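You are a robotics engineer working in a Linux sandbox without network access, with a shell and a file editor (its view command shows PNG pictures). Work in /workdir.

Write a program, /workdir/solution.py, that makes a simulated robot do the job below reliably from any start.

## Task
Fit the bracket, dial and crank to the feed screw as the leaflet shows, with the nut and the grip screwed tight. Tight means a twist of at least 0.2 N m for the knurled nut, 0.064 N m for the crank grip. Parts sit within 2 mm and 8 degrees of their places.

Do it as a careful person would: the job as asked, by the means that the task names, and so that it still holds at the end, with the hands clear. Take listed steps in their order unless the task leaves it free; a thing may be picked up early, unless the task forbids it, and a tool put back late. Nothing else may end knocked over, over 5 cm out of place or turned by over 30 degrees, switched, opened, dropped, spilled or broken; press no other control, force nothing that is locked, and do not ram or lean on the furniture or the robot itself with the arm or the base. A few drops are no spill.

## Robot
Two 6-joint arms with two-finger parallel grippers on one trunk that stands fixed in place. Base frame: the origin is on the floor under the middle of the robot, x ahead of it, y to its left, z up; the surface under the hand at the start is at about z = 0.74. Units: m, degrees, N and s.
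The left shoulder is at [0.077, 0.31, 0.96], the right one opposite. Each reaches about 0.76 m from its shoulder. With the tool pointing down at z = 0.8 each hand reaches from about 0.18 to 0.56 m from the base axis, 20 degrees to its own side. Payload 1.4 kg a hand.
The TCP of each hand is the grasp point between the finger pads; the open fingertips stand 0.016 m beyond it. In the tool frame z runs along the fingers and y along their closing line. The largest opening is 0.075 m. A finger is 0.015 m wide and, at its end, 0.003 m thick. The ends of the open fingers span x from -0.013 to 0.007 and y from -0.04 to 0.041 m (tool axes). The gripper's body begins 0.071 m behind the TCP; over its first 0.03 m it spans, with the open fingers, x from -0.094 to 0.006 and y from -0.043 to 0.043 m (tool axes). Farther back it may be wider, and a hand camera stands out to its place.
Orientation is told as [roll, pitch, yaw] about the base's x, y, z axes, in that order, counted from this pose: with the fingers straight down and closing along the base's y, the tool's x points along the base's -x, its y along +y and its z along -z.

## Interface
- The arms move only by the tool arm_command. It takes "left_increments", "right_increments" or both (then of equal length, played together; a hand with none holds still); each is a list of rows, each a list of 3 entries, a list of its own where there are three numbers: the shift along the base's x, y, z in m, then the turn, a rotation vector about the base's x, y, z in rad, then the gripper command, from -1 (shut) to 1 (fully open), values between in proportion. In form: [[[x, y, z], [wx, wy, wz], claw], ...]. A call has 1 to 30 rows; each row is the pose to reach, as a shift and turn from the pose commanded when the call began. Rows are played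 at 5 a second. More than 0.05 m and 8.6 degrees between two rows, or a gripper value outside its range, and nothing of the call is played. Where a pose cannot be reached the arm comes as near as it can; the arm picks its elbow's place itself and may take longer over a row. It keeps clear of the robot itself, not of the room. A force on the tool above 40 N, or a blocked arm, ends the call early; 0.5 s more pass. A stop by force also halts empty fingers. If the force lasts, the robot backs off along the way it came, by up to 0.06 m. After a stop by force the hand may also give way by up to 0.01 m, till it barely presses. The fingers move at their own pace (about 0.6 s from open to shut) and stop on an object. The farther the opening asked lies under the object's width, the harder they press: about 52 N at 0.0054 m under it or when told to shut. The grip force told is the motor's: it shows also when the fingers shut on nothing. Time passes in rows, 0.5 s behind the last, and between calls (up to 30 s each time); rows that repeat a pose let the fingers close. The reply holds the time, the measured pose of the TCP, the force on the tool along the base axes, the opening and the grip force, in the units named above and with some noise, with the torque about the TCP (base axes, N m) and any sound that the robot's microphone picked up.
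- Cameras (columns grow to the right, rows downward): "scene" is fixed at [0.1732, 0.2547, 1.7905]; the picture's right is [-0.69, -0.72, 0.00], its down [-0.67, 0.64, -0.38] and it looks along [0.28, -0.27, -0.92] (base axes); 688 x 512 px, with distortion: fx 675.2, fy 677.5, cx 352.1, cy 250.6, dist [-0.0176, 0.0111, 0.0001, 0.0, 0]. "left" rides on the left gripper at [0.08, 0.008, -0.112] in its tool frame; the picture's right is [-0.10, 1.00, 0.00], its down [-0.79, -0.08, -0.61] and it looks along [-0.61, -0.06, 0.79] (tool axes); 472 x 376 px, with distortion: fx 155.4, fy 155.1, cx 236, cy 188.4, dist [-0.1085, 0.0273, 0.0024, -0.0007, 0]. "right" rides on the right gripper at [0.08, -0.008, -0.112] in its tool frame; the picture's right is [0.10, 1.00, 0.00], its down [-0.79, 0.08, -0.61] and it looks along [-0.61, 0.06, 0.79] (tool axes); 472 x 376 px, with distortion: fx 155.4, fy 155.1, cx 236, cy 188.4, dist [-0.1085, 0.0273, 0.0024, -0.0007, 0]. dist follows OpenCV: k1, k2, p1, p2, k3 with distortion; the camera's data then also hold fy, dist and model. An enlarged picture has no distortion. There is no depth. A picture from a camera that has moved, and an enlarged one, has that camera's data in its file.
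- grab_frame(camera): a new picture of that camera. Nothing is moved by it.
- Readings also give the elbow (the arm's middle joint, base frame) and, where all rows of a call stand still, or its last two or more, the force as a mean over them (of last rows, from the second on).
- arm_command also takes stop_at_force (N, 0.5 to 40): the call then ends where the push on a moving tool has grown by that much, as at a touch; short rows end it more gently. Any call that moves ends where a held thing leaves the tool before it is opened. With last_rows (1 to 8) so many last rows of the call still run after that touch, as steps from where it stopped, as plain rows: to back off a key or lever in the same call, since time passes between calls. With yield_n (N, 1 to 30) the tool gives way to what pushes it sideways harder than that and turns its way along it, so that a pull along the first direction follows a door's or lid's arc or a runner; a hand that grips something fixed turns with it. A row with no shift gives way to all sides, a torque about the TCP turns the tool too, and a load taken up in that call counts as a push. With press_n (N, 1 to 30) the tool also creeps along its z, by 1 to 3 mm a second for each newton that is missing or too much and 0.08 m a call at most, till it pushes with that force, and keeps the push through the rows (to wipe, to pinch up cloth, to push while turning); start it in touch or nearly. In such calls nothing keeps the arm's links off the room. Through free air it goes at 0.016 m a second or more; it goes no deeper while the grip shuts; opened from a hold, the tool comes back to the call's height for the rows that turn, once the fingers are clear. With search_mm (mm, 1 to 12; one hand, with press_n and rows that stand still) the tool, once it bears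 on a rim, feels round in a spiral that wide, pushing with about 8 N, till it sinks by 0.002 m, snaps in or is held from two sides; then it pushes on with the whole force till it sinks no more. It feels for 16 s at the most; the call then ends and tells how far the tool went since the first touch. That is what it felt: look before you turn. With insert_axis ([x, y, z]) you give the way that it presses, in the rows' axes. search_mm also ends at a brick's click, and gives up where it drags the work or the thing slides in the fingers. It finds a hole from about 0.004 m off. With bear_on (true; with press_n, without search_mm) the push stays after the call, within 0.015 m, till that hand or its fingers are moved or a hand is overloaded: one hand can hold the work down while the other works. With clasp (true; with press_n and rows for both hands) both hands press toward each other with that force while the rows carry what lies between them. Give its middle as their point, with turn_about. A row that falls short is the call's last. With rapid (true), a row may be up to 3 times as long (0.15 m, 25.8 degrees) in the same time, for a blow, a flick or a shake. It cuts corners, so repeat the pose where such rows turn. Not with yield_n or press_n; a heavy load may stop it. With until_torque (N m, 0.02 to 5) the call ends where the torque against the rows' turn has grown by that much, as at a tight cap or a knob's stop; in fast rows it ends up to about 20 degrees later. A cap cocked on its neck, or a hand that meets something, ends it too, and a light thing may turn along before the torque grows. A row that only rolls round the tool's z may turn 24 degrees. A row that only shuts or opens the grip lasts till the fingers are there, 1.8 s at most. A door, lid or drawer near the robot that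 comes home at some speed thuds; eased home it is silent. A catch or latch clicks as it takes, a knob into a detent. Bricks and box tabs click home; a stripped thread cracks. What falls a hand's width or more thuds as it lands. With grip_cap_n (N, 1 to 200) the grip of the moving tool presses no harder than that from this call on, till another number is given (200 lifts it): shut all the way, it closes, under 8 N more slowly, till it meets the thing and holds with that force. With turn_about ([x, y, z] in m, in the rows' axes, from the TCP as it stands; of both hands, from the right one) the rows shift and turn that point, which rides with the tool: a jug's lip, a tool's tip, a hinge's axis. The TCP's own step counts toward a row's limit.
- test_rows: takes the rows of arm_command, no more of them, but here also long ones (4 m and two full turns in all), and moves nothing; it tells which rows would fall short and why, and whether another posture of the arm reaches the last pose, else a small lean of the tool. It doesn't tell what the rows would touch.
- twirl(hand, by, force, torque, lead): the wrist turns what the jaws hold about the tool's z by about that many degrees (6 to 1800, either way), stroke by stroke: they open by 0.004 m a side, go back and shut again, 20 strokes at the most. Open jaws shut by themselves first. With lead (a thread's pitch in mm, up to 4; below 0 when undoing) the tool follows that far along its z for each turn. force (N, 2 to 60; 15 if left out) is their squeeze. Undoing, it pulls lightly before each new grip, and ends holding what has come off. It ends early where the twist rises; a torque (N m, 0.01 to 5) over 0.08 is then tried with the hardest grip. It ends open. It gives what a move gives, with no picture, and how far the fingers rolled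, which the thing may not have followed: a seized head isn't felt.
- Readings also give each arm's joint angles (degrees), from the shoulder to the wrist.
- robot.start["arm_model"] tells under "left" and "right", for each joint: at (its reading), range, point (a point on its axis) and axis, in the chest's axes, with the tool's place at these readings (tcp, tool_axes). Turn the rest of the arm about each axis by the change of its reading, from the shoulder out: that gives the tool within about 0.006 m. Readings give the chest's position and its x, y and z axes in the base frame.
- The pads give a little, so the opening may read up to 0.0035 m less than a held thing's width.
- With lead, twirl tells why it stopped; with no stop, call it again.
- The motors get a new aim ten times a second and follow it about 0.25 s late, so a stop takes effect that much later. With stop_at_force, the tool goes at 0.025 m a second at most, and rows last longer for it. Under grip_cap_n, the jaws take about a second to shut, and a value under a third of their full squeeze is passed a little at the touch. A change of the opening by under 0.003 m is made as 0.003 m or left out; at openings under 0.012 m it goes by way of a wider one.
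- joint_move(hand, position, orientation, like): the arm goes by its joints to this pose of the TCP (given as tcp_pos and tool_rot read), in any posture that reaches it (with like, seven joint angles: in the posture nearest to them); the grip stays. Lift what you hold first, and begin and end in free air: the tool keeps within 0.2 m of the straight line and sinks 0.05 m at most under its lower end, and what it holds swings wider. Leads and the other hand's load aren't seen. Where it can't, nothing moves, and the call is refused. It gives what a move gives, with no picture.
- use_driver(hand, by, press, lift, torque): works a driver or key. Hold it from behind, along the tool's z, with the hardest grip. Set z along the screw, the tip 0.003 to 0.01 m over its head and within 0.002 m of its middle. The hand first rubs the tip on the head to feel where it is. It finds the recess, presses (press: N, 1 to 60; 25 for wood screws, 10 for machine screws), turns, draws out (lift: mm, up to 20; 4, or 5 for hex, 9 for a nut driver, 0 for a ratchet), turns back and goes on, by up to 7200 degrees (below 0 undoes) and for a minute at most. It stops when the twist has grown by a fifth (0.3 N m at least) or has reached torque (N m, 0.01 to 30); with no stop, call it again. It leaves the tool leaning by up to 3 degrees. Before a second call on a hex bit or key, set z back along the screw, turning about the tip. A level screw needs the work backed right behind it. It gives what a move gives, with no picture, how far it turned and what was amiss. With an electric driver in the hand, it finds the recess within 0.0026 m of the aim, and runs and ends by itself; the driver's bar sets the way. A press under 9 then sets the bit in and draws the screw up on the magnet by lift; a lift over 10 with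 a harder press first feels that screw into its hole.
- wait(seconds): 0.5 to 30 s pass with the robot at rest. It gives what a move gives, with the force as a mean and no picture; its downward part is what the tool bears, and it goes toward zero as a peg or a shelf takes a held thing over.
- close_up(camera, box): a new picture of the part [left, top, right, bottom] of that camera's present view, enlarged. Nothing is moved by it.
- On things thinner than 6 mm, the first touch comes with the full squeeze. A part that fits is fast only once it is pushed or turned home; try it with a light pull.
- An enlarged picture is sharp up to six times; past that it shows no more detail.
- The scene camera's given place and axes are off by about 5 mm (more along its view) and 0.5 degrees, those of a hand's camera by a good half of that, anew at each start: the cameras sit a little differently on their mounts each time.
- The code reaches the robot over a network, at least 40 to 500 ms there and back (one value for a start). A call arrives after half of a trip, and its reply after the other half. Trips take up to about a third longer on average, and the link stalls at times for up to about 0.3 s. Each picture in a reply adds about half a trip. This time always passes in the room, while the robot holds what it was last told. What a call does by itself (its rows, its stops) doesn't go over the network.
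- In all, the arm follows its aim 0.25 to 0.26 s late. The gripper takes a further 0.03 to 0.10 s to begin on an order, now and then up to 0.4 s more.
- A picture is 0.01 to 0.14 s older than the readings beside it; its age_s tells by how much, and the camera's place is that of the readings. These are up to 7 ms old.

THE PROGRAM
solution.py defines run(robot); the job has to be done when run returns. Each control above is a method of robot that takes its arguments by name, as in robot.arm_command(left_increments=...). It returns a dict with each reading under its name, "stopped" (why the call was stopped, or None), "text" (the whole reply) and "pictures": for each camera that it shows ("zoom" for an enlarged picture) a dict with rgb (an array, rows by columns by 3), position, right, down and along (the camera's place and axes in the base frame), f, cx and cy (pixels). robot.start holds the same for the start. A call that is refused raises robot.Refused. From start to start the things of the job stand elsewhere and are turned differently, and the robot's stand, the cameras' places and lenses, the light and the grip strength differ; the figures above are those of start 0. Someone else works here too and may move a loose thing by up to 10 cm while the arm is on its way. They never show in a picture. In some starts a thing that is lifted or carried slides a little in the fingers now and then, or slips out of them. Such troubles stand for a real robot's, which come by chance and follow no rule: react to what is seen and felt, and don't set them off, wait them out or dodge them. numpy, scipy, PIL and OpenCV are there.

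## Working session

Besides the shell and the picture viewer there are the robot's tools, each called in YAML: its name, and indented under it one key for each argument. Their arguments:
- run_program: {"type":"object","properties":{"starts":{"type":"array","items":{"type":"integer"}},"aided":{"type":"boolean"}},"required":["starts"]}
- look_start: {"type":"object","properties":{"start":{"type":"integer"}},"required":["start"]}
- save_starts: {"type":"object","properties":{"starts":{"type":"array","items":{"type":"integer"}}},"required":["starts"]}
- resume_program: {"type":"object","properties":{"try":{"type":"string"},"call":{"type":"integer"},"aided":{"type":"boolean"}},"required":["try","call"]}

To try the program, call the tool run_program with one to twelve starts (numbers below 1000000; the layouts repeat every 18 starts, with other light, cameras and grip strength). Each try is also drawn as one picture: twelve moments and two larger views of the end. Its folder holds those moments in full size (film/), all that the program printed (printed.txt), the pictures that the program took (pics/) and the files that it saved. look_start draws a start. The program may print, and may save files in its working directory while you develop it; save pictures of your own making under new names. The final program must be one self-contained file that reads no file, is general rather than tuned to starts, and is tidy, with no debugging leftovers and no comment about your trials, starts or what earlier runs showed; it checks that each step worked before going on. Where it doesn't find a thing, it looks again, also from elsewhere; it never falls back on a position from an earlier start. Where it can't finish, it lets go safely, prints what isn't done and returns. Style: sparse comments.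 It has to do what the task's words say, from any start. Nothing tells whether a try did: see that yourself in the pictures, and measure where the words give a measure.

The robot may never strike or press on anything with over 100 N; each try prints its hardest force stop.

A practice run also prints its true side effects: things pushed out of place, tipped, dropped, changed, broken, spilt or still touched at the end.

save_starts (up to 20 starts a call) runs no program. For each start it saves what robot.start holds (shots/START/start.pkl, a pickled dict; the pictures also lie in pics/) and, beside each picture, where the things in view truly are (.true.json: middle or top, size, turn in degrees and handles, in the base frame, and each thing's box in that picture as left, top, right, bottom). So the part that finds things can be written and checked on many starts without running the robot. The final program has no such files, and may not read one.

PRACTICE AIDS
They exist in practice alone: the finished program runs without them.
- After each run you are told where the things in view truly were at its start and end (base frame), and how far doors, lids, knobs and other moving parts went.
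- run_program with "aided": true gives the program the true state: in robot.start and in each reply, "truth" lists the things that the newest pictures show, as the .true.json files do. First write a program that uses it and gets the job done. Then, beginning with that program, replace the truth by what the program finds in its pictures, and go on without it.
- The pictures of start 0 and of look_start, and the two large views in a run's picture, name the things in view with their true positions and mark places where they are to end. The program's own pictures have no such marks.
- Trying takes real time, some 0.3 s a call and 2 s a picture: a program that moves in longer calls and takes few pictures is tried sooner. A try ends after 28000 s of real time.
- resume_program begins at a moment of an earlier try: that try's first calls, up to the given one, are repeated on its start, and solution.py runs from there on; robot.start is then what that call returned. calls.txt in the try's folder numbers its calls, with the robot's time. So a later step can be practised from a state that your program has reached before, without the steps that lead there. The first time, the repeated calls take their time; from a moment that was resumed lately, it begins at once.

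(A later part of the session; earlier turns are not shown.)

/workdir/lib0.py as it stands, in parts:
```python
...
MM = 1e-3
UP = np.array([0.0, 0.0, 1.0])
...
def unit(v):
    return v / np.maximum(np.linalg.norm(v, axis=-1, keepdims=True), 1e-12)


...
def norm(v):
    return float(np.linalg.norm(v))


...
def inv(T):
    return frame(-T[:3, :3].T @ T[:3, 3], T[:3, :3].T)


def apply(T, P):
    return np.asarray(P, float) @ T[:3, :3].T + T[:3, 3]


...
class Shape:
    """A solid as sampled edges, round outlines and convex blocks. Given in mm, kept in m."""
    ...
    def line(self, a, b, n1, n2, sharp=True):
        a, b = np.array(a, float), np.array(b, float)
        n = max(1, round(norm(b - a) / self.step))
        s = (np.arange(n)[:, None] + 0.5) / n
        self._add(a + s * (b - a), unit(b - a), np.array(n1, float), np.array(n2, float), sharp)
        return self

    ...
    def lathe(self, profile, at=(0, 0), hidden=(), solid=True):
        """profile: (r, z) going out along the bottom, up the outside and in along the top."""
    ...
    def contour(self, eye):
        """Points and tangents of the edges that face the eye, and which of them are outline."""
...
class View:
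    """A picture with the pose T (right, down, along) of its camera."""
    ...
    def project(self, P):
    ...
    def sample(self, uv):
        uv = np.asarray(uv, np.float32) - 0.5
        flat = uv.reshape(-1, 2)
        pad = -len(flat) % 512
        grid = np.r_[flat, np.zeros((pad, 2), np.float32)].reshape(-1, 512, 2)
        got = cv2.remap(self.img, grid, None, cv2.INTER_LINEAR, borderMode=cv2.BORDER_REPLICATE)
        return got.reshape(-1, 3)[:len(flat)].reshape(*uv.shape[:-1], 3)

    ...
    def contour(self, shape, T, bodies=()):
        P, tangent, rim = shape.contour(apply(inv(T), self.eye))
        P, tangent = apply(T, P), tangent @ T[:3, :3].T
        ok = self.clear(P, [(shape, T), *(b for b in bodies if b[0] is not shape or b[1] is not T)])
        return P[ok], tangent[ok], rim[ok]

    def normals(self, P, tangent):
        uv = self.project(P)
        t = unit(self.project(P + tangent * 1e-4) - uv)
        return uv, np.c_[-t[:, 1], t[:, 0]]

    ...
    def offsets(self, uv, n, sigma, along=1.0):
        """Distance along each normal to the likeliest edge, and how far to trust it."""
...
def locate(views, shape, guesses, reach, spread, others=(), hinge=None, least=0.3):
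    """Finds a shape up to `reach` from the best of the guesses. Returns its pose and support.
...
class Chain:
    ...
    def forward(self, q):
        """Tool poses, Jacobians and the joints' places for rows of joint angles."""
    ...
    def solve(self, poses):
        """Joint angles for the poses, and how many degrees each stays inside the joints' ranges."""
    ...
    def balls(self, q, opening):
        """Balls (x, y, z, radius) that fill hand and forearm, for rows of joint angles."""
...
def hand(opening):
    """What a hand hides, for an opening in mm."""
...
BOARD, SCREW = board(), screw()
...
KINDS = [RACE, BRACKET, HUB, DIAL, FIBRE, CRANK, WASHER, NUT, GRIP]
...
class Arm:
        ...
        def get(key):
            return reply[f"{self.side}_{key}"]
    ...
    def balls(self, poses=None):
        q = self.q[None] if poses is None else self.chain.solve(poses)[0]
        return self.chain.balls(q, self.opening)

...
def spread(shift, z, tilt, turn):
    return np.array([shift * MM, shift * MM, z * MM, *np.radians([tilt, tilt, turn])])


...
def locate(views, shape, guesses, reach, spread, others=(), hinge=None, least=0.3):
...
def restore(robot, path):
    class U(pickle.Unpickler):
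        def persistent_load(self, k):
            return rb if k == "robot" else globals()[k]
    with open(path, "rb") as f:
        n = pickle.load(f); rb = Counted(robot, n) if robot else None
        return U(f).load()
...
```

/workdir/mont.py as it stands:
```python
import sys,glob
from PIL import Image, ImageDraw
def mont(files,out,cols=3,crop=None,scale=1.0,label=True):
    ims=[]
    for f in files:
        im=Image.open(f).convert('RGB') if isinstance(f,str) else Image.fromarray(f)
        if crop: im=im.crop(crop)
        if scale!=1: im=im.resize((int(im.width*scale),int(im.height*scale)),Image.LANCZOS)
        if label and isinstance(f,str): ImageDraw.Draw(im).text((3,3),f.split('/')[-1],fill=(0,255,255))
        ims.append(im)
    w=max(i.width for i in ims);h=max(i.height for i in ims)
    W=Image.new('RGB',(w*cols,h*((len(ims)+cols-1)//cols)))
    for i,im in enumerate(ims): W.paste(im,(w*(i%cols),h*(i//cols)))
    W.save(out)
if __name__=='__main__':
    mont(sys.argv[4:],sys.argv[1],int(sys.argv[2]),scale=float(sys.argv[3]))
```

```bash
cd /workdir && grep -A14 "PLAN grip" runs/034_start36/notes.txt | head -40 | cut -c1-170; echo; grep -B4 "TROUBLE Lost the dial" runs/034_start36/notes.txt | cut -c1-170; cat show.sh
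```

```text
29s PLAN grip  right 11.9 pitch 45.0 -10.000 70.3
30s travel right [483.2 -355.4 839.4] [26.7 11.0 11.0]
30s look right 0.957 [0.1 1.5 -0.9 0.4 -0.3 0.4] #183
30s measure grip 0 (0.516 0.494) [4.8 -272.8 3.5] 2.446 0.007 #184
30s TROUBLE Lost the grip isn't where it was
30s    TRUE crank grip [0.0 -270.0 33.0] foot/top [4.0 62.0] tilt 0 yaw -90.0
30s CHECKPOINT p9_1 call 553 t 902.5
30s travel right [445.5 -356.1 925.0] [92.0 74.5 80.0]
30s look right 0.737 [0.3 1.0 0.5 -0.1 0.0 0.1] #185
30s measure grip 0 (0.601 0.646) [0.8 -270.5 4.0] 0.017 -0.000 #186
30s measure grip 88 (0.308) [-19.5 -269.5 5.6] 88.2 0.855 #187
30s spot grip 0.246 0.646 0.437 0.017
30s measure grip 0 (0.647 0.517) [-3.4 -270.1 9.3] 1.074 0.000 #188
31s measure grip 88 (0.332) [-22.3 -269.3 5.6] 87.8 -1.698 #189
31s spot grip 0.180 0.647 0.437 1.074
--
31s PLAN grip  right 11.9 pitch 45.0 -10.0 70.3
31s travel right [482.8 -354.1 839.4] [91.2 11.0 11.0]
31s look right 0.977 [0.3 -1.6 0.1 0.1 -0.0 -0.1] #193
31s measure grip 0 (0.480 0.482) [1.4 -270.7 4.0] 0.019 -0.000 #194
31s TROUBLE Lost the grip isn't where it was
31s    TRUE crank grip [0.0 -270.0 33.0] foot/top [4.0 62.0] tilt 0 yaw -90.0
31s CHECKPOINT p9_2 call 566 t 919.2
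31s travel right [445.1 -354.7 925.0] [93.4 74.7 80.3]
32s look right 0.716 [0.5 0.5 0.5 -0.0 0.1 0.0] #195
32s measure grip 0 (0.640 0.708) [1.1 -269.7 4.0] 0.017 -0.000 #196
32s measure grip 88 (0.277) [-19.2 -268.3 5.6] 88.1 0.361 #197
32s spot grip 0.237 0.708 0.437 0.017
32s PLAN grip  right 11.9 pitch 45.0 -10.000 70.3
32s travel right [482.9 -354.0 839.4] [77.6 11.0 11.0]
32s look right 0.963 [-0.7 -1.3 -1.5 0.2 0.0 0.1] #198
32s measure grip 0 (0.283 0.540 0.428) [5.5 -271.9 4.2] 2.691 0.001 #199
32s TROUBLE Lost the grip isn't where it was
32s    TRUE crank grip [0.0 -270.0 33.0] foot/top [4.0 62.0] tilt 0 yaw -90.0
32s CHECKPOINT p9_3 call 575 t 932.0
32s travel right [445.2 -354.7 925.0] [88.4 74.3 80.2]
32s look right 0.753 [0.2 0.1 0.2 -0.1 0.0 0.0] #200
33s measure grip 0 (0.628 0.643) [1.0 -270.4 4.0] 0.017 0.000 #201
33s measure grip 88 (0.314) [-19.1 -269.1 5.6] 88.1 0.408 #202
33s spot grip 0.213 0.643 0.426 0.017

16s travel right [290.0 -430.0 1030.0] [30.3 30.3 140.7]
16s travel left [536.5 211.6 809.4] [119.8 22.9 22.9]
16s look left 0.804 [-0.7 -1.4 0.1 -0.2 -0.0 -0.1] #93
16s measure dial 0 (0.131) [84.8 300.6 0.1] 0.001 0.000 #94
16s TROUBLE Lost the dial isn't where it was
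d=${D:-$(ls -d runs/* | tail -1)}; date +%T; echo $d; grep -v "${1:-glide\|travel\|look \|sight}" $d/notes.txt | cut -d' ' -f2- | cut -c1-${W:-150} | tail -${N:-80}
```

```bash
cd /workdir && python3 mont.py /tmp/a.png 3 0.7 runs/034_start36/dbg/{184,194,186,094}.jpg $(grep "measure grip" runs/034_start46/notes.txt | tail -2 | sed 's/.*#//' | xargs -I{} echo runs/034_start46/dbg/{}.jpg)
```

```text
(no output)
```

View /tmp/a.png

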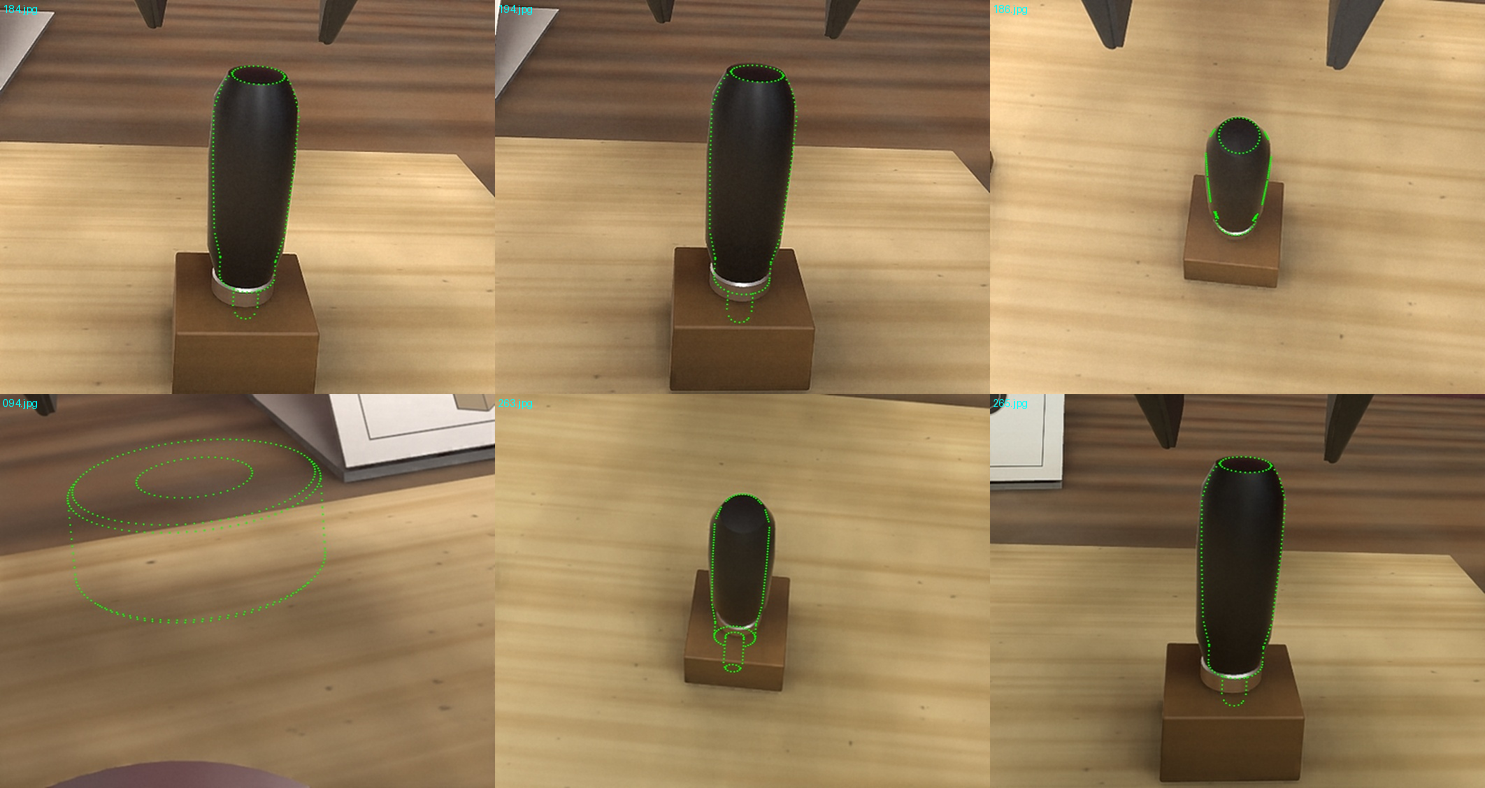

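```bash
cd /workdir && cat > lg.py <<'E'
import pickle, numpy as np, cv2
exec(open('lib0.py').read(), globals())
def load(run):
    out=[]
    with open(f'runs/{run}/log.pkl','rb') as f:
        while True:
            try: out.append(pickle.load(f))
            except EOFError: break
    return out
SH={k.name:k.shape for k in KINDS}|{"BOARD":BOARD,"SCREW":SCREW}
def shp(n): return hand(n) if isinstance(n,(int,np.integer)) else SH.get(n)
def locates(run):
    L=load(run); raw={r[1]:r for r in L if r[0]=='view'}
    for r in L:
        if r[0]!='locate': continue
        _,cnt,fn,vs,name,guesses,reach,spr,others,hinge,least,out=r
        def mk(vs=vs):
            res=[]
            for uid,T,cov in vs:
                _,_,jpg,f,c,dist,read=raw[uid]
                v=View(dict(rgb=cv2.imdecode(jpg,1),position=read[:3,3],right=read[:3,0],down=read[:3,1],along=read[:3,2],f=f[0],fy=f[1],cx=c[0],cy=c[1],dist=dist))
                v.T=T; v.covers=[(shp(n),P) for n,P in cov if shp(n) is not None]; res.append(v)
            return res
        yield dict(cnt=cnt,fn=fn,views=mk,name=name,guesses=guesses,reach=reach,spread=spr,others=[(shp(n),P) for n,P in others if shp(n) is not None],othern=others,hinge=hinge,least=least,T=out[0],support=out[1],uids=[v[0] for v in vs])
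def side_view(v,T,zs,rs):
    """picture laid on the plane through the axis facing the eye"""
    eye=apply(inv(T),v.eye); d=unit(eye*[1,1,0]); s=np.cross(UP,d)
    P=apply(T,(rs[None,:,None]*s+zs[:,None,None]*UP)*MM)
    v.img=v.rgb.astype(np.float32)
    return v.sample(v.project(P)).clip(0,255).astype(np.uint8), np.degrees(np.arctan2(eye[2]-zs.mean()*MM,norm(eye[:2])))
E
cat > t25.py <<'E'
exec(open('lg.py').read())
ims=[]
for run in ['034_start36','034_start46','034_start37']:
    seen=set()
    for r in locates(run):
        if r['name']!='grip' or r['uids'][0] in seen: continue
        seen.add(r['uids'][0])
        for v in r['views']():
            eye=apply(inv(r['T']),v.eye); el=np.degrees(np.arctan2(eye[2]-.03,norm(eye[:2])))
            print(run,r['cnt'],r['fn'][:2],round(r['support'],2),round(el),round(norm(eye)*1e3), round(v.f[0]))
E
python3 t25.py | head -70
```

```text
034_start36 9 ['measure', 'identify'] 0.43 56 357 766
034_start36 14 ['measure', 'identify'] 0.34 36 495 906
034_start36 19 ['measure', 'identify'] 0.64 46 463 814
034_start36 183 ['measure', 'approach'] 0.31 26 191 687
034_start36 185 ['measure', 'identify'] 0.58 61 308 892
034_start36 187 ['measure', 'identify'] 0.62 62 307 879
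034_start36 190 ['measure', 'identify'] 0.54 57 318 886
034_start36 193 ['measure', 'approach'] 0.32 26 191 677
034_start36 195 ['measure', 'identify'] 0.66 61 307 890
034_start36 198 ['measure', 'approach'] 0.28 25 192 691
034_start36 200 ['measure', 'identify'] 0.6 61 307 906
034_start36 202 ['measure', 'identify'] 0.6 62 306 880
034_start36 205 ['measure', 'approach'] 0.3 25 191 690
034_start36 207 ['measure', 'identify'] 0.66 61 307 892
034_start36 210 ['measure', 'approach'] 0.31 26 192 690
034_start46 14 ['measure', 'identify'] 0.22 64 321 761
034_start46 22 ['measure', 'identify'] 0.47 52 425 786
034_start46 23 ['measure', 'identify'] 0.41 51 429 794
034_start46 24 ['measure', 'identify'] 0.45 58 399 728
034_start46 26 ['measure', 'identify'] 0.64 43 459 808
034_start46 254 ['measure', 'approach'] 0.28 27 189 673
034_start46 256 ['measure', 'identify'] 0.62 56 299 880
034_start46 259 ['measure', 'approach'] 0.24 25 190 677
034_start46 261 ['measure', 'identify'] 0.63 56 299 868
034_start46 264 ['measure', 'approach'] 0.27 24 190 672
034_start37 13 ['measure', 'identify'] 0.42 57 360 698
034_start37 21 ['measure', 'identify'] 0.44 74 324 630
034_start37 35 ['measure', 'identify'] 0.33 62 404 774
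034_start37 36 ['measure', 'identify'] 0.3 53 442 802
034_start37 37 ['measure', 'identify'] 0.35 49 465 801
034_start37 38 ['measure', 'identify'] 0.32 65 395 749
034_start37 41 ['measure', 'identify'] 0.06 44 400 758
034_start37 42 ['measure', 'identify'] 0.25 38 449 774
034_start37 43 ['measure', 'identify'] 0.12 44 397 758
034_start37 44 ['measure', 'identify'] 0.39 39 438 772
034_start37 49 ['measure', 'identify'] 0.65 57 324 886
034_start37 249 ['measure', 'approach'] 0.3 27 187 665
034_start37 250 ['attempt', 'find_held'] 0.76 15 153 750
034_start37 251 ['attempt', 'find_held'] 0.75 15 156 760
034_start37 252 ['attempt', 'find_held'] 0.94 14 155 760
034_start37 257 ['attempt', 'find_held'] 0.56 15 158 526
034_start37 257 ['attempt', 'find_held'] 0.56 -3 274 729
034_start37 259 ['attempt', 'find_held'] 0.54 15 159 631
034_start37 259 ['attempt', 'find_held'] 0.54 1 277 823
034_start37 261 ['attempt', 'find_held'] 0.68 16 159 614
034_start37 261 ['attempt', 'find_held'] 0.68 0 274 826
034_start37 263 ['attempt', 'find_held'] 0.63 16 158 608
034_start37 263 ['attempt', 'find_held'] 0.63 0 271 827
034_start37 265 ['attempt', 'find_held'] 0.56 16 160 622
034_start37 265 ['attempt', 'find_held'] 0.56 2 280 830
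034_start37 267 ['attempt', 'find_held'] 0.58 16 160 622
034_start37 267 ['attempt', 'find_held'] 0.58 0 273 838
034_start37 269 ['attempt', 'find_held'] 0.65 16 160 653
034_start37 269 ['attempt', 'find_held'] 0.65 1 273 838
034_start37 271 ['inspect', 'check_seat'] 0.63 28 179 821
034_start37 273 ['attempt', 'find_held'] 0.45 15 156 770
034_start37 276 ['inspect', 'screw_down'] 0.57 15 156 760
034_start37 277 ['inspect', 'screw_down'] 0.4 14 156 768
034_start37 279 ['attempt', 'find_held'] 0.35 15 155 760
034_start37 283 ['attempt', 'find_held'] 0.36 15 157 768
034_start37 287 ['attempt', 'find_held'] 0.37 14 155 760
034_start37 291 ['attempt', 'find_held'] 0.38 15 156 770
```

```bash
cd /workdir && cat > t25.py <<'E'
exec(open('lg.py').read())
ims=[]
zs=np.arange(62,-3,-1/14); rs=np.arange(-13,13,1/14)
for run,cnts in [('034_start36',[193]),('034_start37',[252,261,269,273])]:
    seen=set()
    for r in locates(run):
        if r['name']!='grip' or r['uids'][0] in seen or r['cnt'] not in cnts: continue
        seen.add(r['uids'][0])
        for v in r['views']()[-1:]:
            im,el=side_view(v,r['T'],zs,rs)
            im=np.ascontiguousarray((255*(im/255.)**.6).astype(np.uint8))
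            for z in range(0,61,5):
                y=int((62-z)*14); cv2.line(im,(0,y),(20,y),(0,255,0),1); cv2.putText(im,str(z),(0,y-2),0,.4,(255,255,0))
            for x in range(-10,11,1):
                for z in range(0,61,5): cv2.circle(im,(int((x+13)*14),int((62-z)*14)),1 if x%5 else 2,(0,255,0),-1)
            ims.append(im)
cv2.imwrite('/tmp/a.png',np.hstack(ims)[...,::-1])
E
python3 t25.py
```

```text
(no output)
```

View /tmp/a.png

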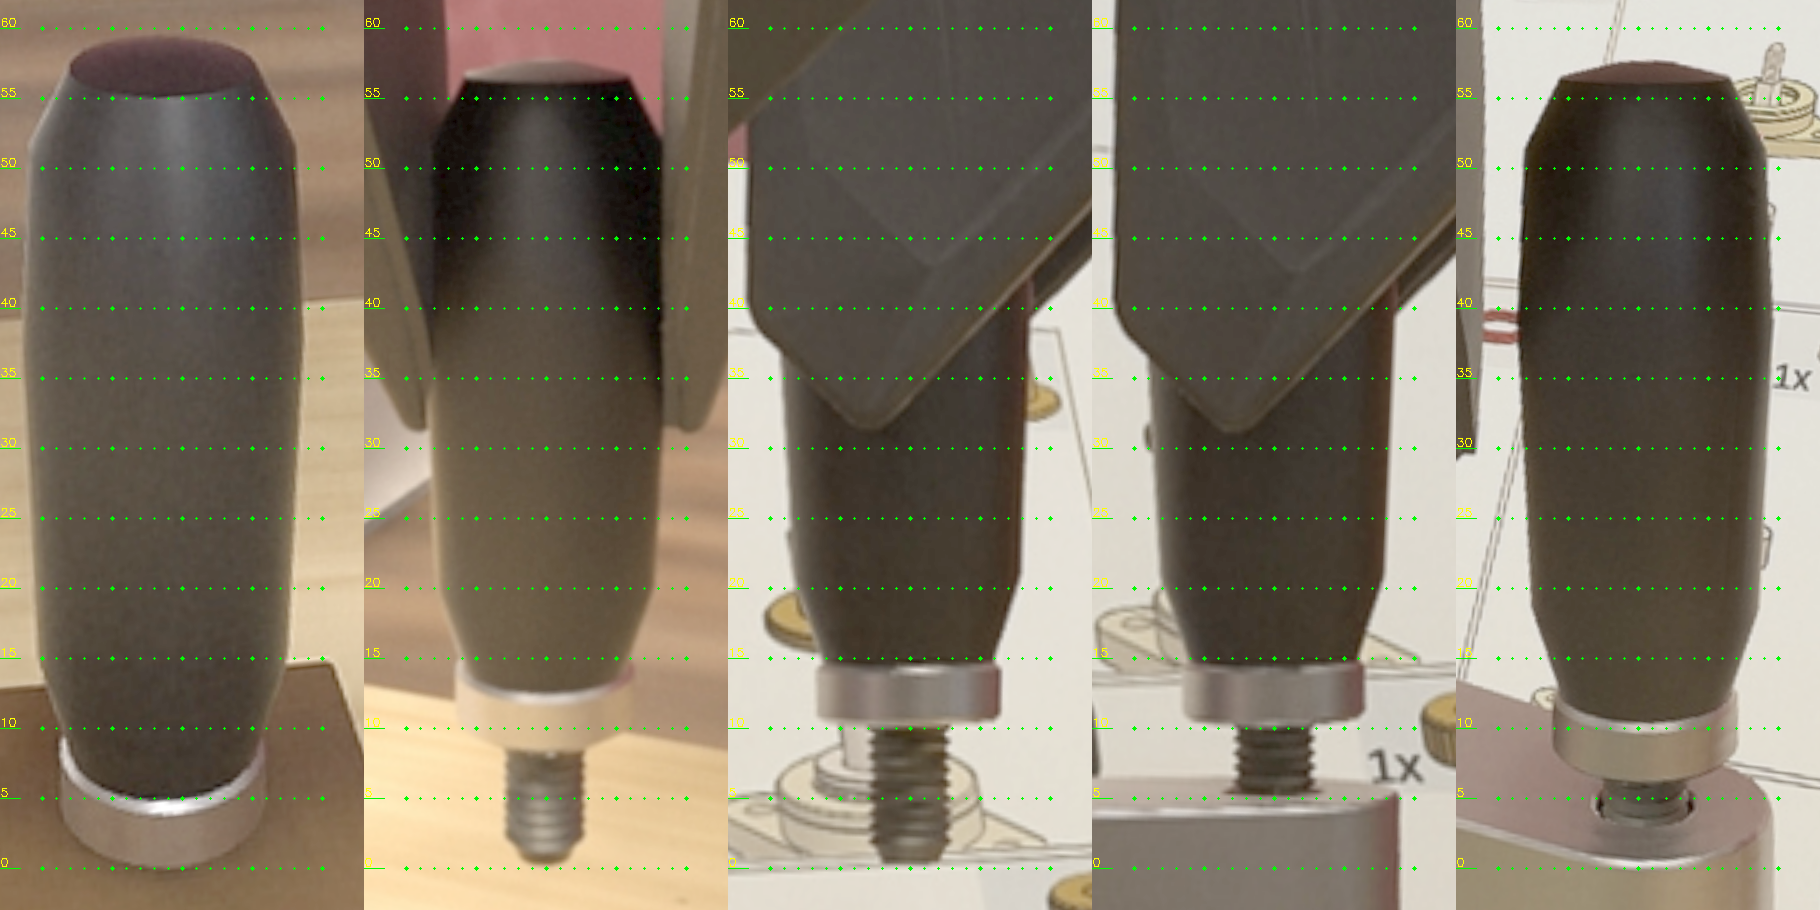

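```bash
cd /workdir && cat > t26.py <<'E'
exec(open('lg.py').read())
import sys
def grip(p):
    return Shape(1).lathe([(0,0),(p[0],0),(p[1],1),(p[1],10),(p[2],10),(p[2],p[3]),(6,p[3]),(p[4],p[5]),(p[6],p[7]),(p[8],p[9]),(p[10],p[11]),(0,58)],hidden=(2,3,6,7,8,9))
def nut(p):
    return Shape(1.2).lathe([(4.2,0),(p[0],0),(p[0],3),(p[1],3),(p[2],p[3]),(p[2],p[4]),(p[1],15),(p[5],15),(p[5],0)],hidden=(2,))
name=sys.argv[1]
make,p={'grip':(grip,[2,2.8,6.5,14,8.2,20.6,9,38.2,8.6,51.4,6,56.7]),'nut':(nut,[7.1,12,13.3,4.1,13.9,4.7])}[name]
p=np.array(p,float)
recs={}
for run in ['034_start36','034_start46','034_start37','034_start41']:
    for r in locates(run):
        if r['name']==name and r['support']>.45:
            k=(run,r['uids'][0])
            if k not in recs or recs[k]['support']<r['support']: recs[k]=r
recs=list(recs.values())
for r in recs: r['v']=r['views']()
recs=[r for r in recs if min(norm(v.eye-r['T'][:3,3]) for v in r['v'])<.26]
print(len(recs))
def refit(s,wide):
    sup=[]
    for r in recs:
        T,su=locate(r['v'],s,[r['T']],.004 if wide else .001,spread(3,3,1,0),r['others']); r['T2']=T; sup.append(su)
    return sup
def resid(s):
    out=[]
    for r in recs:
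        for v in r['v']:
            P,t,_=v.contour(s,r['T2'],r['others'])
            if len(P)<10: continue
            uv,n=v.normals(P,t); sc=v.f[0]/norm(P.mean(0)-v.eye)*MM
            off,tr=v.offsets(uv,n,np.full(len(P),.4*sc))
            out.append(np.mean(tr*np.exp(-.5*(off/sc/.2)**2)))
    return np.mean(out)
print('old',np.round([r['support'] for r in recs],2).mean())
for it in range(3):
    sup=refit(make(p),it==0); best=resid(make(p)); print(it,np.mean(sup),best,p.round(2),flush=True)
    for i in range(len(p)):
        for d in (.3,-.3,.1,-.1):
            q=p.copy(); q[i]+=d; s=resid(make(q))
            if s>best+2e-4: best,p=s,q
print(np.round(refit(make(p),0),2),p.round(2))
E
(python3 t26.py grip > /tmp/g.txt & python3 t26.py nut > /tmp/n.txt; wait); cat /tmp/g.txt /tmp/n.txt
```

```text
21
old 0.622857142857143
0 0.7066706474677817 0.504737770952062 [ 2.   2.8  6.5 14.   8.2 20.6  9.  38.2  8.6 51.4  6.  56.7]
1 0.7295513872332314 0.5297972574618066 [ 1.7  2.7  6.5 14.   8.1 20.6  9.  38.2  8.5 51.7  6.  56.7]
2 0.7405064607521699 0.5424496095253184 [ 1.6  2.7  6.5 14.   8.1 20.7  8.9 38.2  8.5 51.7  6.  56.7]
[0.69 0.71 0.68 0.69 0.7  0.69 0.69 0.67 0.88 0.81 0.82 0.76 0.72 0.72
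 0.73 0.74 0.81 0.74 0.85 0.8  0.91] [ 1.3  2.7  6.5 14.   8.1 20.7  8.9 38.2  8.4 51.7  6.  56.7]
80
old 0.756625
0 0.7692532739631522 0.4339176055689599 [ 7.1 12.  13.3  4.1 13.9  4.7]
1 0.8168056861178972 0.4673868383934524 [ 7.  12.1 13.3  4.5 13.5  4.7]
2 0.8318382463571353 0.47456648595161943 [ 6.9 12.2 13.3  4.5 13.5  4.7]
[0.9  0.93 0.97 0.82 0.72 0.67 0.71 0.92 0.97 0.97 0.93 0.94 0.94 0.95
 0.82 0.81 0.68 0.73 0.72 0.73 0.77 0.85 0.8  0.9  0.9  0.87 0.84 0.89
 0.9  0.91 0.74 0.76 0.82 0.79 0.57 0.86 0.73 0.82 0.77 0.77 0.7  0.72
 0.82 0.84 0.84 0.76 0.86 0.68 0.88 0.73 0.81 0.73 0.79 0.84 0.84 0.82
 0.95 0.91 0.91 0.9  0.85 0.88 0.93 0.92 0.96 0.89 0.82 0.86 0.9  0.89
 0.91 0.84 0.79 0.77 0.84 0.84 0.8  0.77 0.85 0.86] [ 6.9 12.2 13.3  4.5 13.5  4.7]
```

```bash
cd /workdir && awk '/PLAN nut ferry right/,/PLAN nut ferry left/' runs/034_start37/notes.txt | grep -v "glide" | cut -c1-150
```

```text
28s PLAN nut ferry right 7.430 pitch 132.0 70.0 -50.0
28s travel right [268.5 -56.7 794.0] [118.1 14.0 14.0]
28s look right 0.529 [0.3 3.1 1.6 -0.3 -0.1 -0.7] #186
28s measure nut 180 (0.752) [-211.1 -170.5 0.0] 180.0 -101.8 #187
28s moved [-0.1 0.9 0.0 0.0 0.0 0.0]
28s held 0.789 [-0.2 -0.7 0.6 0.2 -0.1 0.0] at [-211.1 -171.4 0.8] 179.6 #188
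28s width 24.6 21.4
28s held 0.881 [-0.3 0.1 0.1 -0.2 0.1 0.0] at [-212.2 -173.5 34.5] 179.8 #189
28s grasp miss [0.0 0.0 -0.8 0.2 -0.5 -0.1]
28s travel right [347.8 -98.3 795.5] [14.6 10.6 12.8]
28s look right 0.610 [1.0 1.5 0.4 0.3 0.2 0.1] #190
28s held 0.856 [-0.0 0.0 0.0 0.0 0.0 -0.0] at [-135.5 -216.9 35.1] 98.3 #191
28s measure nut 90 (0.869) [-130.9 -215.8 13.1] 90.0 128.7 #192
28s    TRUE knurled nut [-137.0 -211.0 13.0] foot/top [-4.0 30.0] tilt 90 yaw -140.0
28s CHECKPOINT p8_1 call 506 t 660.4
28s PLAN nut  right 9.774 pitch 80.0 128.7 69.7
28s travel right [341.4 -85.1 812.7] [17.8 17.4 17.4]
28s look right 0.588 [1.8 0.5 0.3 -0.3 -0.3 -0.3] #193
29s measure nut 90 (0.646) [-131.5 -215.4 13.1] 90.2 128.0 #194
29s moved [-0.6 0.4 0.0 -0.1 -0.1 -0.7]
29s held 0.683 [-0.2 -0.9 0.1 -0.0 -0.0 0.0] at [-131.1 -216.2 13.1] 90.2 #195
29s width 24.9 20.9
29s held 0.794 [0.4 0.1 1.0 -0.3 -0.3 0.0] at [-131.4 -217.4 47.0] 90.6 #196
29s grasp miss [1.4 -0.2 -1.2 -0.0 0.5 -0.4]
29s travel left [290.0 430.0 1030.0] [29.9 29.9 140.7]
29s travel right [479.5 111.0 971.5] [43.4 17.0 17.0]
29s look right 0.671 [-1.8 -1.5 0.6 0.2 -0.2 0.2] #197
29s watch 78 1.644 0.977 0.222
29s travel left [431.8 234.6 957.1] [138.8 65.8 65.8]
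29s look left 0.682 [-1.0 1.3 0.2 -0.2 -0.1 -0.1] #198
29s   sight 0.800 [-0.1 0.0 -0.2]
29s   sight 0.634 [-0.1 -0.4 0.4]
29s held 0.761 [0.3 -0.1 0.3 0.3 -0.1 -0.0] at [-3.2 -4.5 197.4] 0.651 #199 #200
29s    TRUE knurled nut [-3.0 -5.0 205.0] foot/top [197.0 213.0] tilt 1 yaw 101.0
29s   sight 0.694 [-1.2 -0.1 2.3]
30s   sight 0.854 [0.0 -0.2 0.2]
32s held 0.473 [1.3 0.1 -2.0 -0.1 0.0 0.0] at [0.3 -0.4 184.6] 0.505 #201 #202
32s    TRUE knurled nut [-1.0 0.0 194.0] foot/top [186.0 202.0] tilt 1 yaw 102.0
32s TROUBLE Trouble the nut can't be made out over its place
32s    TRUE knurled nut [-1.0 0.0 194.0] foot/top [186.0 202.0] tilt 1 yaw 102.0
32s CHECKPOINT p8_2 call 535 t 707.2
32s travel left [290.0 430.0 1030.0] [77.6 77.6 140.7]
32s travel right [382.7 113.7 796.4] [3.5 1.3 1.3]
32s TEXT 538 the right forearm leant on something, up to 8 N
32s look right 0.752 [2.1 -1.4 0.6 0.5 -0.1 -0.2] #203
32s held 0.803 [-0.1 0.5 0.4 0.2 0.2 0.0] at [-103.6 9.0 42.1] 90.8 #204
32s TEXT 541 the right forearm leant on something, up to 15 N
32s TEXT 542 the right forearm leant on something, up to 18 N
32s TEXT 543 the right forearm leant on something, up to 18 N
32s TEXT 544 the right forearm leant on something, up to 16 N
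32s TEXT 545 the right forearm leant on something, up to 17 N
33s measure nut 90 (0.646) [-96.4 15.8 13.1] 90.1 -51.1 #205
33s    TRUE knurled nut [-94.0 10.0 13.0] foot/top [-5.0 31.0] tilt 90 yaw 41.0
33s PLAN nut ferry left 8.985 pitch 135.1 -51.2 -70.0
```

```bash
cd /workdir && cat > t27.py <<'E'
exec(open('lg.py').read())
L=load('034_start37')
job=restore(None,'runs/034_start37/state_p8_2.pkl')
for r in L:
    if r[0]=='play' and 202<=r[1]<=205 and r[3]=='right':
        T=r[9]; arm=job.arms[1]; q=arm.chain.solve([T])[0]; J=arm.chain.forward(q)[2][0]
        print(r[1],r[2],(T[:3,3]*1e3).round(),'z',T[:3,2].round(2),np.degrees(q[0]).round(),r[11])
print((apply(inv(job.base),J)*1e3).round(), job.base[:3,3])
E
python3 t27.py; python3 mont.py /tmp/a.png 3 0.7 runs/034_start37/dbg/{201,202,203}.jpg; ls runs/034_start37/film
```

```text
202 follow [382. 121. 806.] z [-0.05  0.16 -0.99] [45. 63. 50. 62. 82. 93.] [-4.6 -5.4  2.8]
204 steer [384. 124. 804.] z [-0.04  0.16 -0.99] [45. 64. 49. 62. 82. 95.] [-3.7 -5.8  6. ]
204 steer [384. 127. 802.] z [-0.02  0.17 -0.98] [46. 63. 51. 59. 82. 95.] [ 1.7 -0.8  6.8]
204 steer [384. 127. 802.] z [-0.02  0.17 -0.98] [46. 63. 51. 59. 82. 95.] [-2.8 -4.6  7.3]
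204 jaws [384. 127. 802.] z [-0.03  0.17 -0.98] [46. 63. 51. 60. 82. 95.] [-3.6 -4.5  7.6]
204 follow [379. 121. 824.] z [-0.05  0.15 -0.99] [46. 62. 49. 65. 82. 95.] [ 0.2  0.2 -2.3]
205 follow [ 282. -443. 1019.] z [ 0.25 -0.11 -0.96] [-30.  -7. 101.  70.  88. -20.] [-3.   2.2 -1.7]
[[-420. -421.  164.]
 [-403. -431.  205.]
 [-429. -416.  468.]
 [-214. -541.  507.]
 [-164. -570.  447.]
 [-188. -555.  402.]] [0.48246528 0.11880324 0.755     ]
00_0s.png
01_51s.png
02_94s.png
03_153s.png
04_239s.png
05_367s.png
06_511s.png
07_705s.png
08_871s.png
09_1077s.png
10_1260s.png
11_1513s.png
```

View /tmp/a.png

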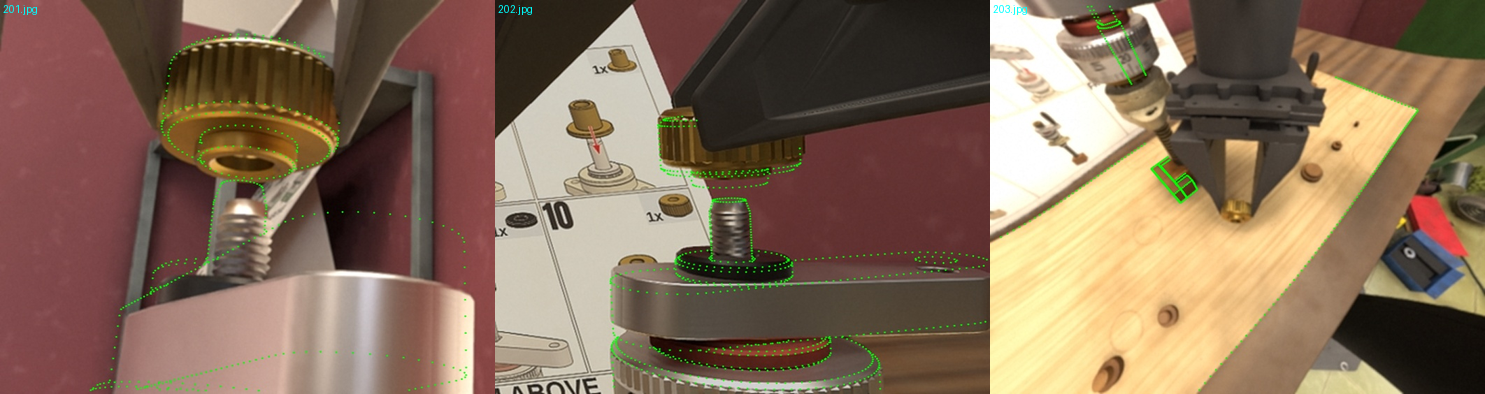

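View /workdir/runs/034_start37/film.png

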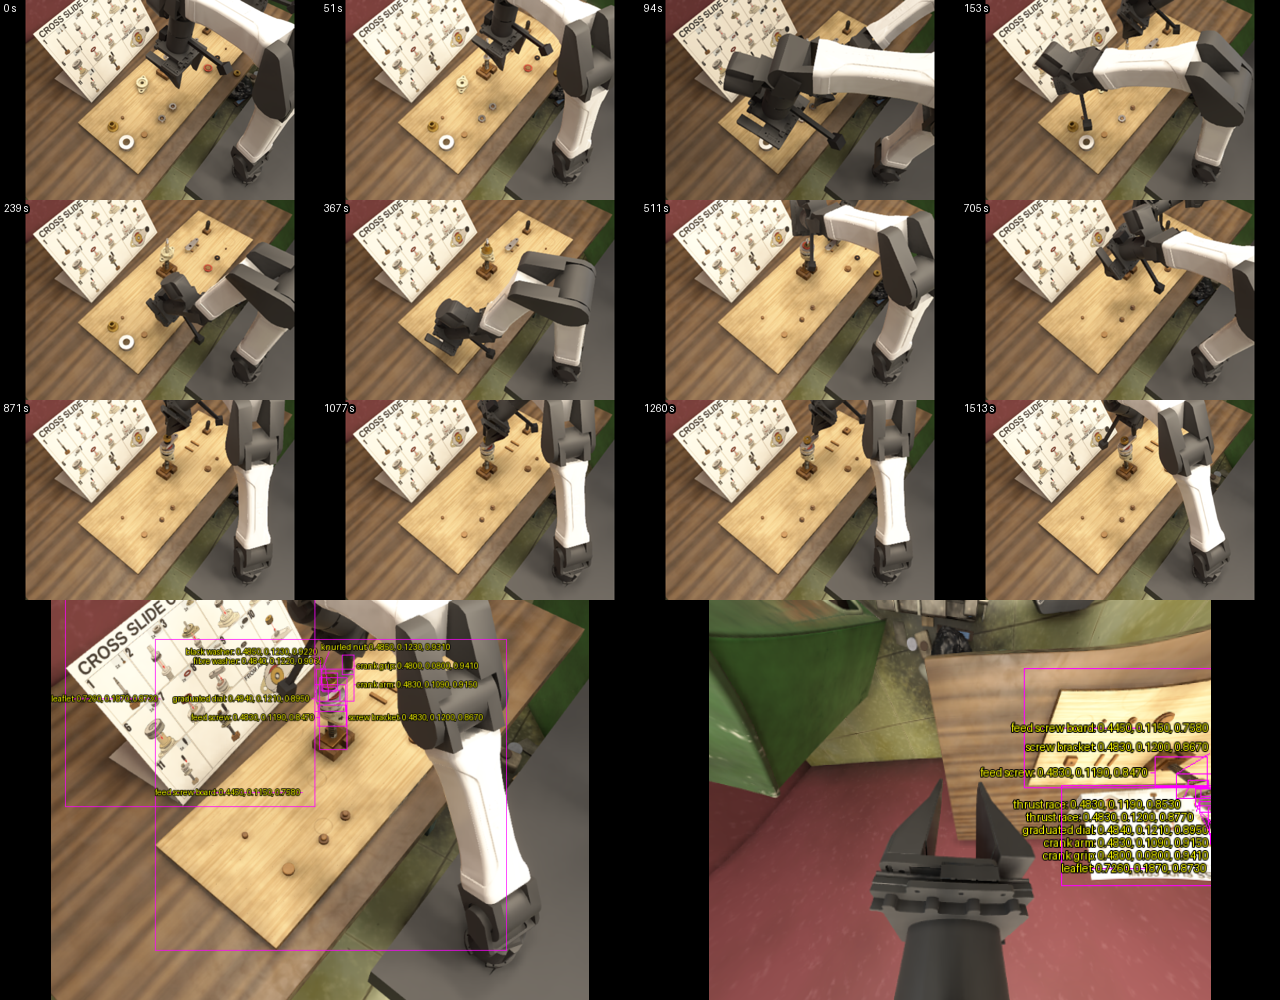

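```bash
cd /workdir && cat >> t27.py <<'E'
T=[r[9] for r in L if r[0]=='play' and r[1]==204 and r[3]=='right'][2]
q=arm.chain.solve([T])[0]; print((arm.chain.forward(q)[2][0]*1e3).round()); print((arm.chain.balls(q,26)[0][[0,1,2,3,4,-7,-6,-5,-4,-3,-2,-1]]*1e3).round())
print(np.round(T,2))
E
python3 t27.py | tail -24; sed -n 536,548p runs/034_start37/calls.txt | cut -c1-200; ls runs/034_start37/pics | sed -n 1,3p
```

```text
 [-164. -570.  447.]
 [-188. -555.  402.]] [0.48246528 0.11880324 0.755     ]
[[  60. -300.  919.]
 [  74. -285.  960.]
 [ 238. -117. 1079.]
 [ 412.   60. 1032.]
 [ 445.   94.  963.]
 [ 417.   72.  924.]]
[[ 416.   77.  893.   38.]
 [ 417.   72.  923.   38.]
 [ 418.   66.  957.   38.]
 [ 419.   59.  992.   38.]
 [ 330.  171.  931.   21.]
 [ 445.   94.  963.   45.]
 [ 238. -117. 1079.   45.]
 [ 273.  -81. 1070.   45.]
 [ 308.  -46. 1060.   45.]
 [ 342.  -10. 1051.   45.]
 [ 377.   25. 1042.   45.]
 [ 412.   60. 1032.   45.]]
[[-0.66  0.75 -0.02  0.38]
 [ 0.74  0.65  0.17  0.13]
 [ 0.15  0.1  -0.98  0.8 ]
 [ 0.    0.    0.    1.  ]]
536 714.2 s arm_command
537 721.1 s arm_command
538 724.0 s arm_command
539 724.3 s grab_frame
540 724.7 s close_up
541 726.0 s arm_command
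542 727.2 s arm_command
543 728.4 s arm_command
544 729.7 s arm_command
545 731.7 s arm_command
546 731.9 s close_up
547 734.9 s arm_command
548 741.8 s arm_command
000_left.json
000_left.png
000_right.json
```

```bash
cd /workdir && awk '/PLAN grip/,/CHECKPOINT p9_3/' runs/034_start37/notes.txt | grep -v "sight\|travel" | cut -c1-150 | tail -75
```

```text
46s   glide 0.222 [-1.0 -0.6 -2.3 -0.3 0.7 -0.6] [0.4 1.3 1.2] [-4.6 -3.6 -1.9]
46s   glide 0.219 [0.3 0.6 0.4 -0.0 0.4 -0.6] [0.5 1.5 1.4] [1.8 0.8 1.3]
47s held 0.678 [0.0 0.1 1.7 1.0 -0.3 0.0] at [1.0 -45.8 170.9] 1.335 #262 #263
47s    TRUE crank grip [-4.0 -45.0 201.0] foot/top [172.0 230.0] tilt 1 yaw -43.0
47s   glide 0.220 [-1.2 0.3 -2.5 -0.7 0.8 -0.4] [0.1 1.6 0.8] [-7.5 -4.5 -3.2]
47s   glide 0.220 [-0.5 -0.5 -1.9 -0.6 0.9 -0.4] [-0.0 1.4 0.2] [0.3 0.5 1.2]
47s   glide 0.218 [-0.1 -0.1 -0.3 -0.4 0.7 -0.4] [-0.1 1.4 0.1] [-5.6 -4.1 -1.5]
47s held 0.630 [-4.2 0.7 0.8 -0.3 0.1 -0.0] at [-2.5 -43.9 171.3] 0.724 #264 #265
47s    TRUE crank grip [-2.0 -44.0 201.0] foot/top [172.0 230.0] tilt 1 yaw -43.0
47s   glide 0.213 [2.3 0.1 1.1 0.1 0.2 -0.2] [0.5 1.4 0.4] [1.0 1.1 2.0]
47s   glide 0.211 [-1.4 -1.0 -1.0 0.1 0.2 -0.1] [0.1 1.1 0.1] [-7.4 -3.6 -1.7]
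47s   glide 0.210 [-2.6 -3.8 -4.5 -0.7 0.7 -0.4] [-0.5 0.5 -0.5] [3.3 2.2 6.8]
47s   glide 0.210 [-2.2 -2.8 -5.1 -1.5 1.5 -0.4] [-1.1 -0.1 -1.1] [5.0 3.6 4.3]
47s held 0.559 [3.0 1.6 -1.2 0.0 0.0 0.0] at [7.1 -39.7 162.3] 2.178 #266 #267
47s    TRUE crank grip [2.0 -40.0 193.0] foot/top [163.0 222.0] tilt 2 yaw -43.0
47s BLOCKED False 0.159
47s   glide 0.214 [1.5 1.1 0.8 -0.5 0.2 -0.4] [-0.7 0.2 -0.8] [-0.1 0.2 -3.3]
47s   glide 0.215 [1.1 0.9 3.1 -0.5 0.2 -0.5] [-0.3 0.5 -0.2] [-2.4 -0.7 -2.5]
47s   glide 0.218 [0.5 0.5 0.5 -0.7 0.4 -0.4] [-0.2 0.6 -0.1] [-3.4 -2.1 -2.5]
50s held 0.579 [-0.4 -0.4 0.3 0.2 -0.1 0.0] at [-0.3 -45.7 169.8] 1.026 #268 #269
50s    TRUE crank grip [-4.0 -45.0 200.0] foot/top [171.0 229.0] tilt 0 yaw -43.0
50s   glide 0.215 [0.1 0.2 -0.9 -0.7 0.4 -0.4] [-0.2 0.7 -0.4] [-5.6 -2.8 -2.9]
50s   glide 0.210 [1.1 0.4 0.0 -0.3 -0.1 -0.4] [0.2 0.8 -0.4] [0.1 0.5 0.9]
50s   glide 0.206 [-0.6 -0.3 0.3 -0.3 -0.3 -0.4] [-0.0 0.8 -0.3] [-2.0 -1.1 0.5]
50s held 0.649 [-2.0 0.4 0.1 -0.0 0.0 0.0] at [-1.4 -44.6 157.9] 0.313 #270 #271
50s    TRUE crank grip [-3.0 -44.0 188.0] foot/top [159.0 217.0] tilt 1 yaw -43.0
50s start thread 70.0 M [30.0 -60.0 70.0] [-4.5 -7.1 -3.9]
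50s    TRUE crank grip [-3.0 -45.0 187.0] foot/top [158.0 216.0] tilt 0 yaw -112.0
50s inspect grip 0.628 [-0.1 0.1 3.9 -0.2 -0.2 -17.7] #272
50s    TRUE crank grip [-3.0 -45.0 187.0] foot/top [158.0 216.0] tilt 0 yaw -112.0
50s CHECKPOINT p9_1 call 776 t 1207.8
51s strokes left 45.0 45.0 -95.0
51s look left 0.721 [-0.7 0.1 0.4 0.0 0.2 -0.1] #273
51s   glide 0.226 [2.0 -1.1 1.2 -0.2 -1.7 -0.1] [0.6 -0.3 1.2] [6.3 -4.7 2.2]
51s   glide 0.219 [1.4 -0.5 0.4 -0.2 -1.6 -0.0] [1.0 -0.5 1.3] [4.8 -3.9 1.8]
51s   glide 0.212 [0.7 0.4 -0.9 -0.0 -1.5 0.0] [1.3 -0.4 1.0] [2.2 -3.3 2.1]
51s   glide 0.201 [0.8 -1.0 2.1 -0.2 -1.6 -0.2] [1.5 -0.7 1.6] [5.0 -5.0 0.8]
51s   glide 0.203 [-0.1 0.3 -0.3 0.1 -1.2 -0.1] [1.5 -0.6 1.5] [0.5 0.5 -2.1]
51s held 0.445 [-1.8 3.4 1.9 -0.0 0.0 0.0] at [-1.1 -42.2 159.6] 0.079 #274
51s look left 0.965 [-0.9 -1.1 -0.1 0.1 -0.1 0.0] #275
51s look left 0.790 [-0.2 0.1 0.1 -0.1 -0.1 -0.1] #276
51s  stroke 0 3.866 M 0.030 15.4 [-0.3 -0.1 0.5 -0.7 -0.5 -2.1] [-8.1 0.6 -1.7]
51s  stroke 1 3.491 M 0.070 16.5 [0.9 0.9 -1.1 -0.2 -0.3 -2.0] [-8.0 -0.6 -0.8]
51s  stroke 2 3.116 M 0.050 16.1 [0.3 -2.2 1.7 -1.0 -0.3 -2.2] [-8.1 0.5 -1.7]
51s  stroke 3 2.741 M 0.090 16.3 [1.0 -1.6 1.7 -1.2 -0.7 -2.4] [-8.8 0.4 -0.4]
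51s inspect grip 0.566 [-0.9 0.8 2.6 0.7 -0.1 0.0] #277
51s    TRUE crank grip [-3.0 -44.0 185.0] foot/top [156.0 214.0] tilt 0 yaw 64.0
51s  stroke 4 2.468 M 0.040 15.6 [-0.0 0.5 -0.6 -0.3 -0.1 -2.3] [-7.4 -1.0 -2.5]
51s  stroke 5 2.093 M 0.080 16.1 [1.2 -0.7 0.3 -0.3 -0.4 -2.3] [-8.9 0.4 -2.8]
51s  stroke 6 1.718 M 0.080 16.5 [-1.2 -2.9 2.6 -1.4 0.0 -2.5] [-8.1 0.5 -2.0]
51s  stroke 7 1.343 M 0.070 15.8 [1.7 -1.0 1.3 -0.8 -0.5 -2.7] [-9.6 0.5 -0.5]
52s inspect grip 0.400 [-0.5 0.7 2.0 0.1 0.2 -0.0] #278
52s    TRUE crank grip [-4.0 -44.0 184.0] foot/top [155.0 213.0] tilt 0 yaw -125.0
52s TROUBLE Trouble the grip can't be made out
52s    TRUE crank grip [-4.0 -44.0 184.0] foot/top [155.0 213.0] tilt 0 yaw -125.0
52s CHECKPOINT p9_2 call 808 t 1325.7
52s strokes left 45.0 45.0 -95.0
52s look left 0.741 [-0.6 -1.2 0.1 0.0 0.0 -0.2] #279
52s   glide 0.227 [1.0 -1.6 0.1 -0.7 -0.8 -0.4] [0.3 -0.5 0.8] [4.9 -5.2 1.3]
52s   glide 0.219 [1.7 -0.8 0.6 -0.8 -0.8 -0.3] [0.8 -0.7 1.0] [4.4 -6.1 1.8]
52s   glide 0.215 [0.1 -0.5 -1.1 -0.6 -0.6 -0.4] [0.8 -0.8 0.7] [2.7 -1.6 0.9]
52s   glide 0.206 [1.0 -0.8 0.9 -0.8 -0.8 -0.4] [1.1 -1.1 1.0] [4.4 -4.6 2.5]
52s   glide 0.202 [-0.3 0.3 -2.2 -0.6 -0.4 -0.4] [1.0 -1.0 0.4] [1.4 -1.8 1.2]
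52s   glide 0.202 [-0.2 0.5 -2.1 -0.6 -0.4 -0.4] [0.9 -0.8 -0.2] [0.1 0.3 0.6]
52s   glide 0.200 [-0.5 -0.3 -0.2 -0.5 -0.5 -0.5] [0.7 -0.9 -0.3] [2.8 -3.4 1.4]
52s held 0.348 [-1.7 2.8 1.2 0.1 -0.1 -0.0] at [-1.5 -42.6 156.2] 0.212 #280
52s look left 0.922 [-0.3 -0.7 -0.2 0.0 -0.0 -0.0] #281
52s look left 0.772 [0.2 0.1 0.3 -0.0 -0.0 0.0] #282
52s  stroke 0 0.968 M 0.040 15.4 [-0.4 1.4 -1.4 -0.4 -0.4 -2.0] [-8.4 -0.3 -0.6]
52s  stroke 1 0.593 M 0.090 16.5 [1.3 0.4 -0.6 -0.0 -0.2 -1.3] [-7.8 -0.6 -0.6]
52s  stroke 2 0.218 M 0.170 14.3 [-3.6 4.5 -4.3 1.3 0.7 -2.0] [-6.2 -1.9 0.0]
52s  stroke 3 -0.157 M 0.190 13.9 [3.4 5.2 0.6 1.2 -0.7 -1.6] [-7.5 -5.1 -5.1]
52s TROUBLE Trouble a stroke on the grip went amiss: the fingers missed it
52s    TRUE crank grip [-4.0 -35.0 186.0] foot/top [156.0 216.0] tilt 3 yaw -44.0
52s CHECKPOINT p9_3 call 834 t 1402.0
```

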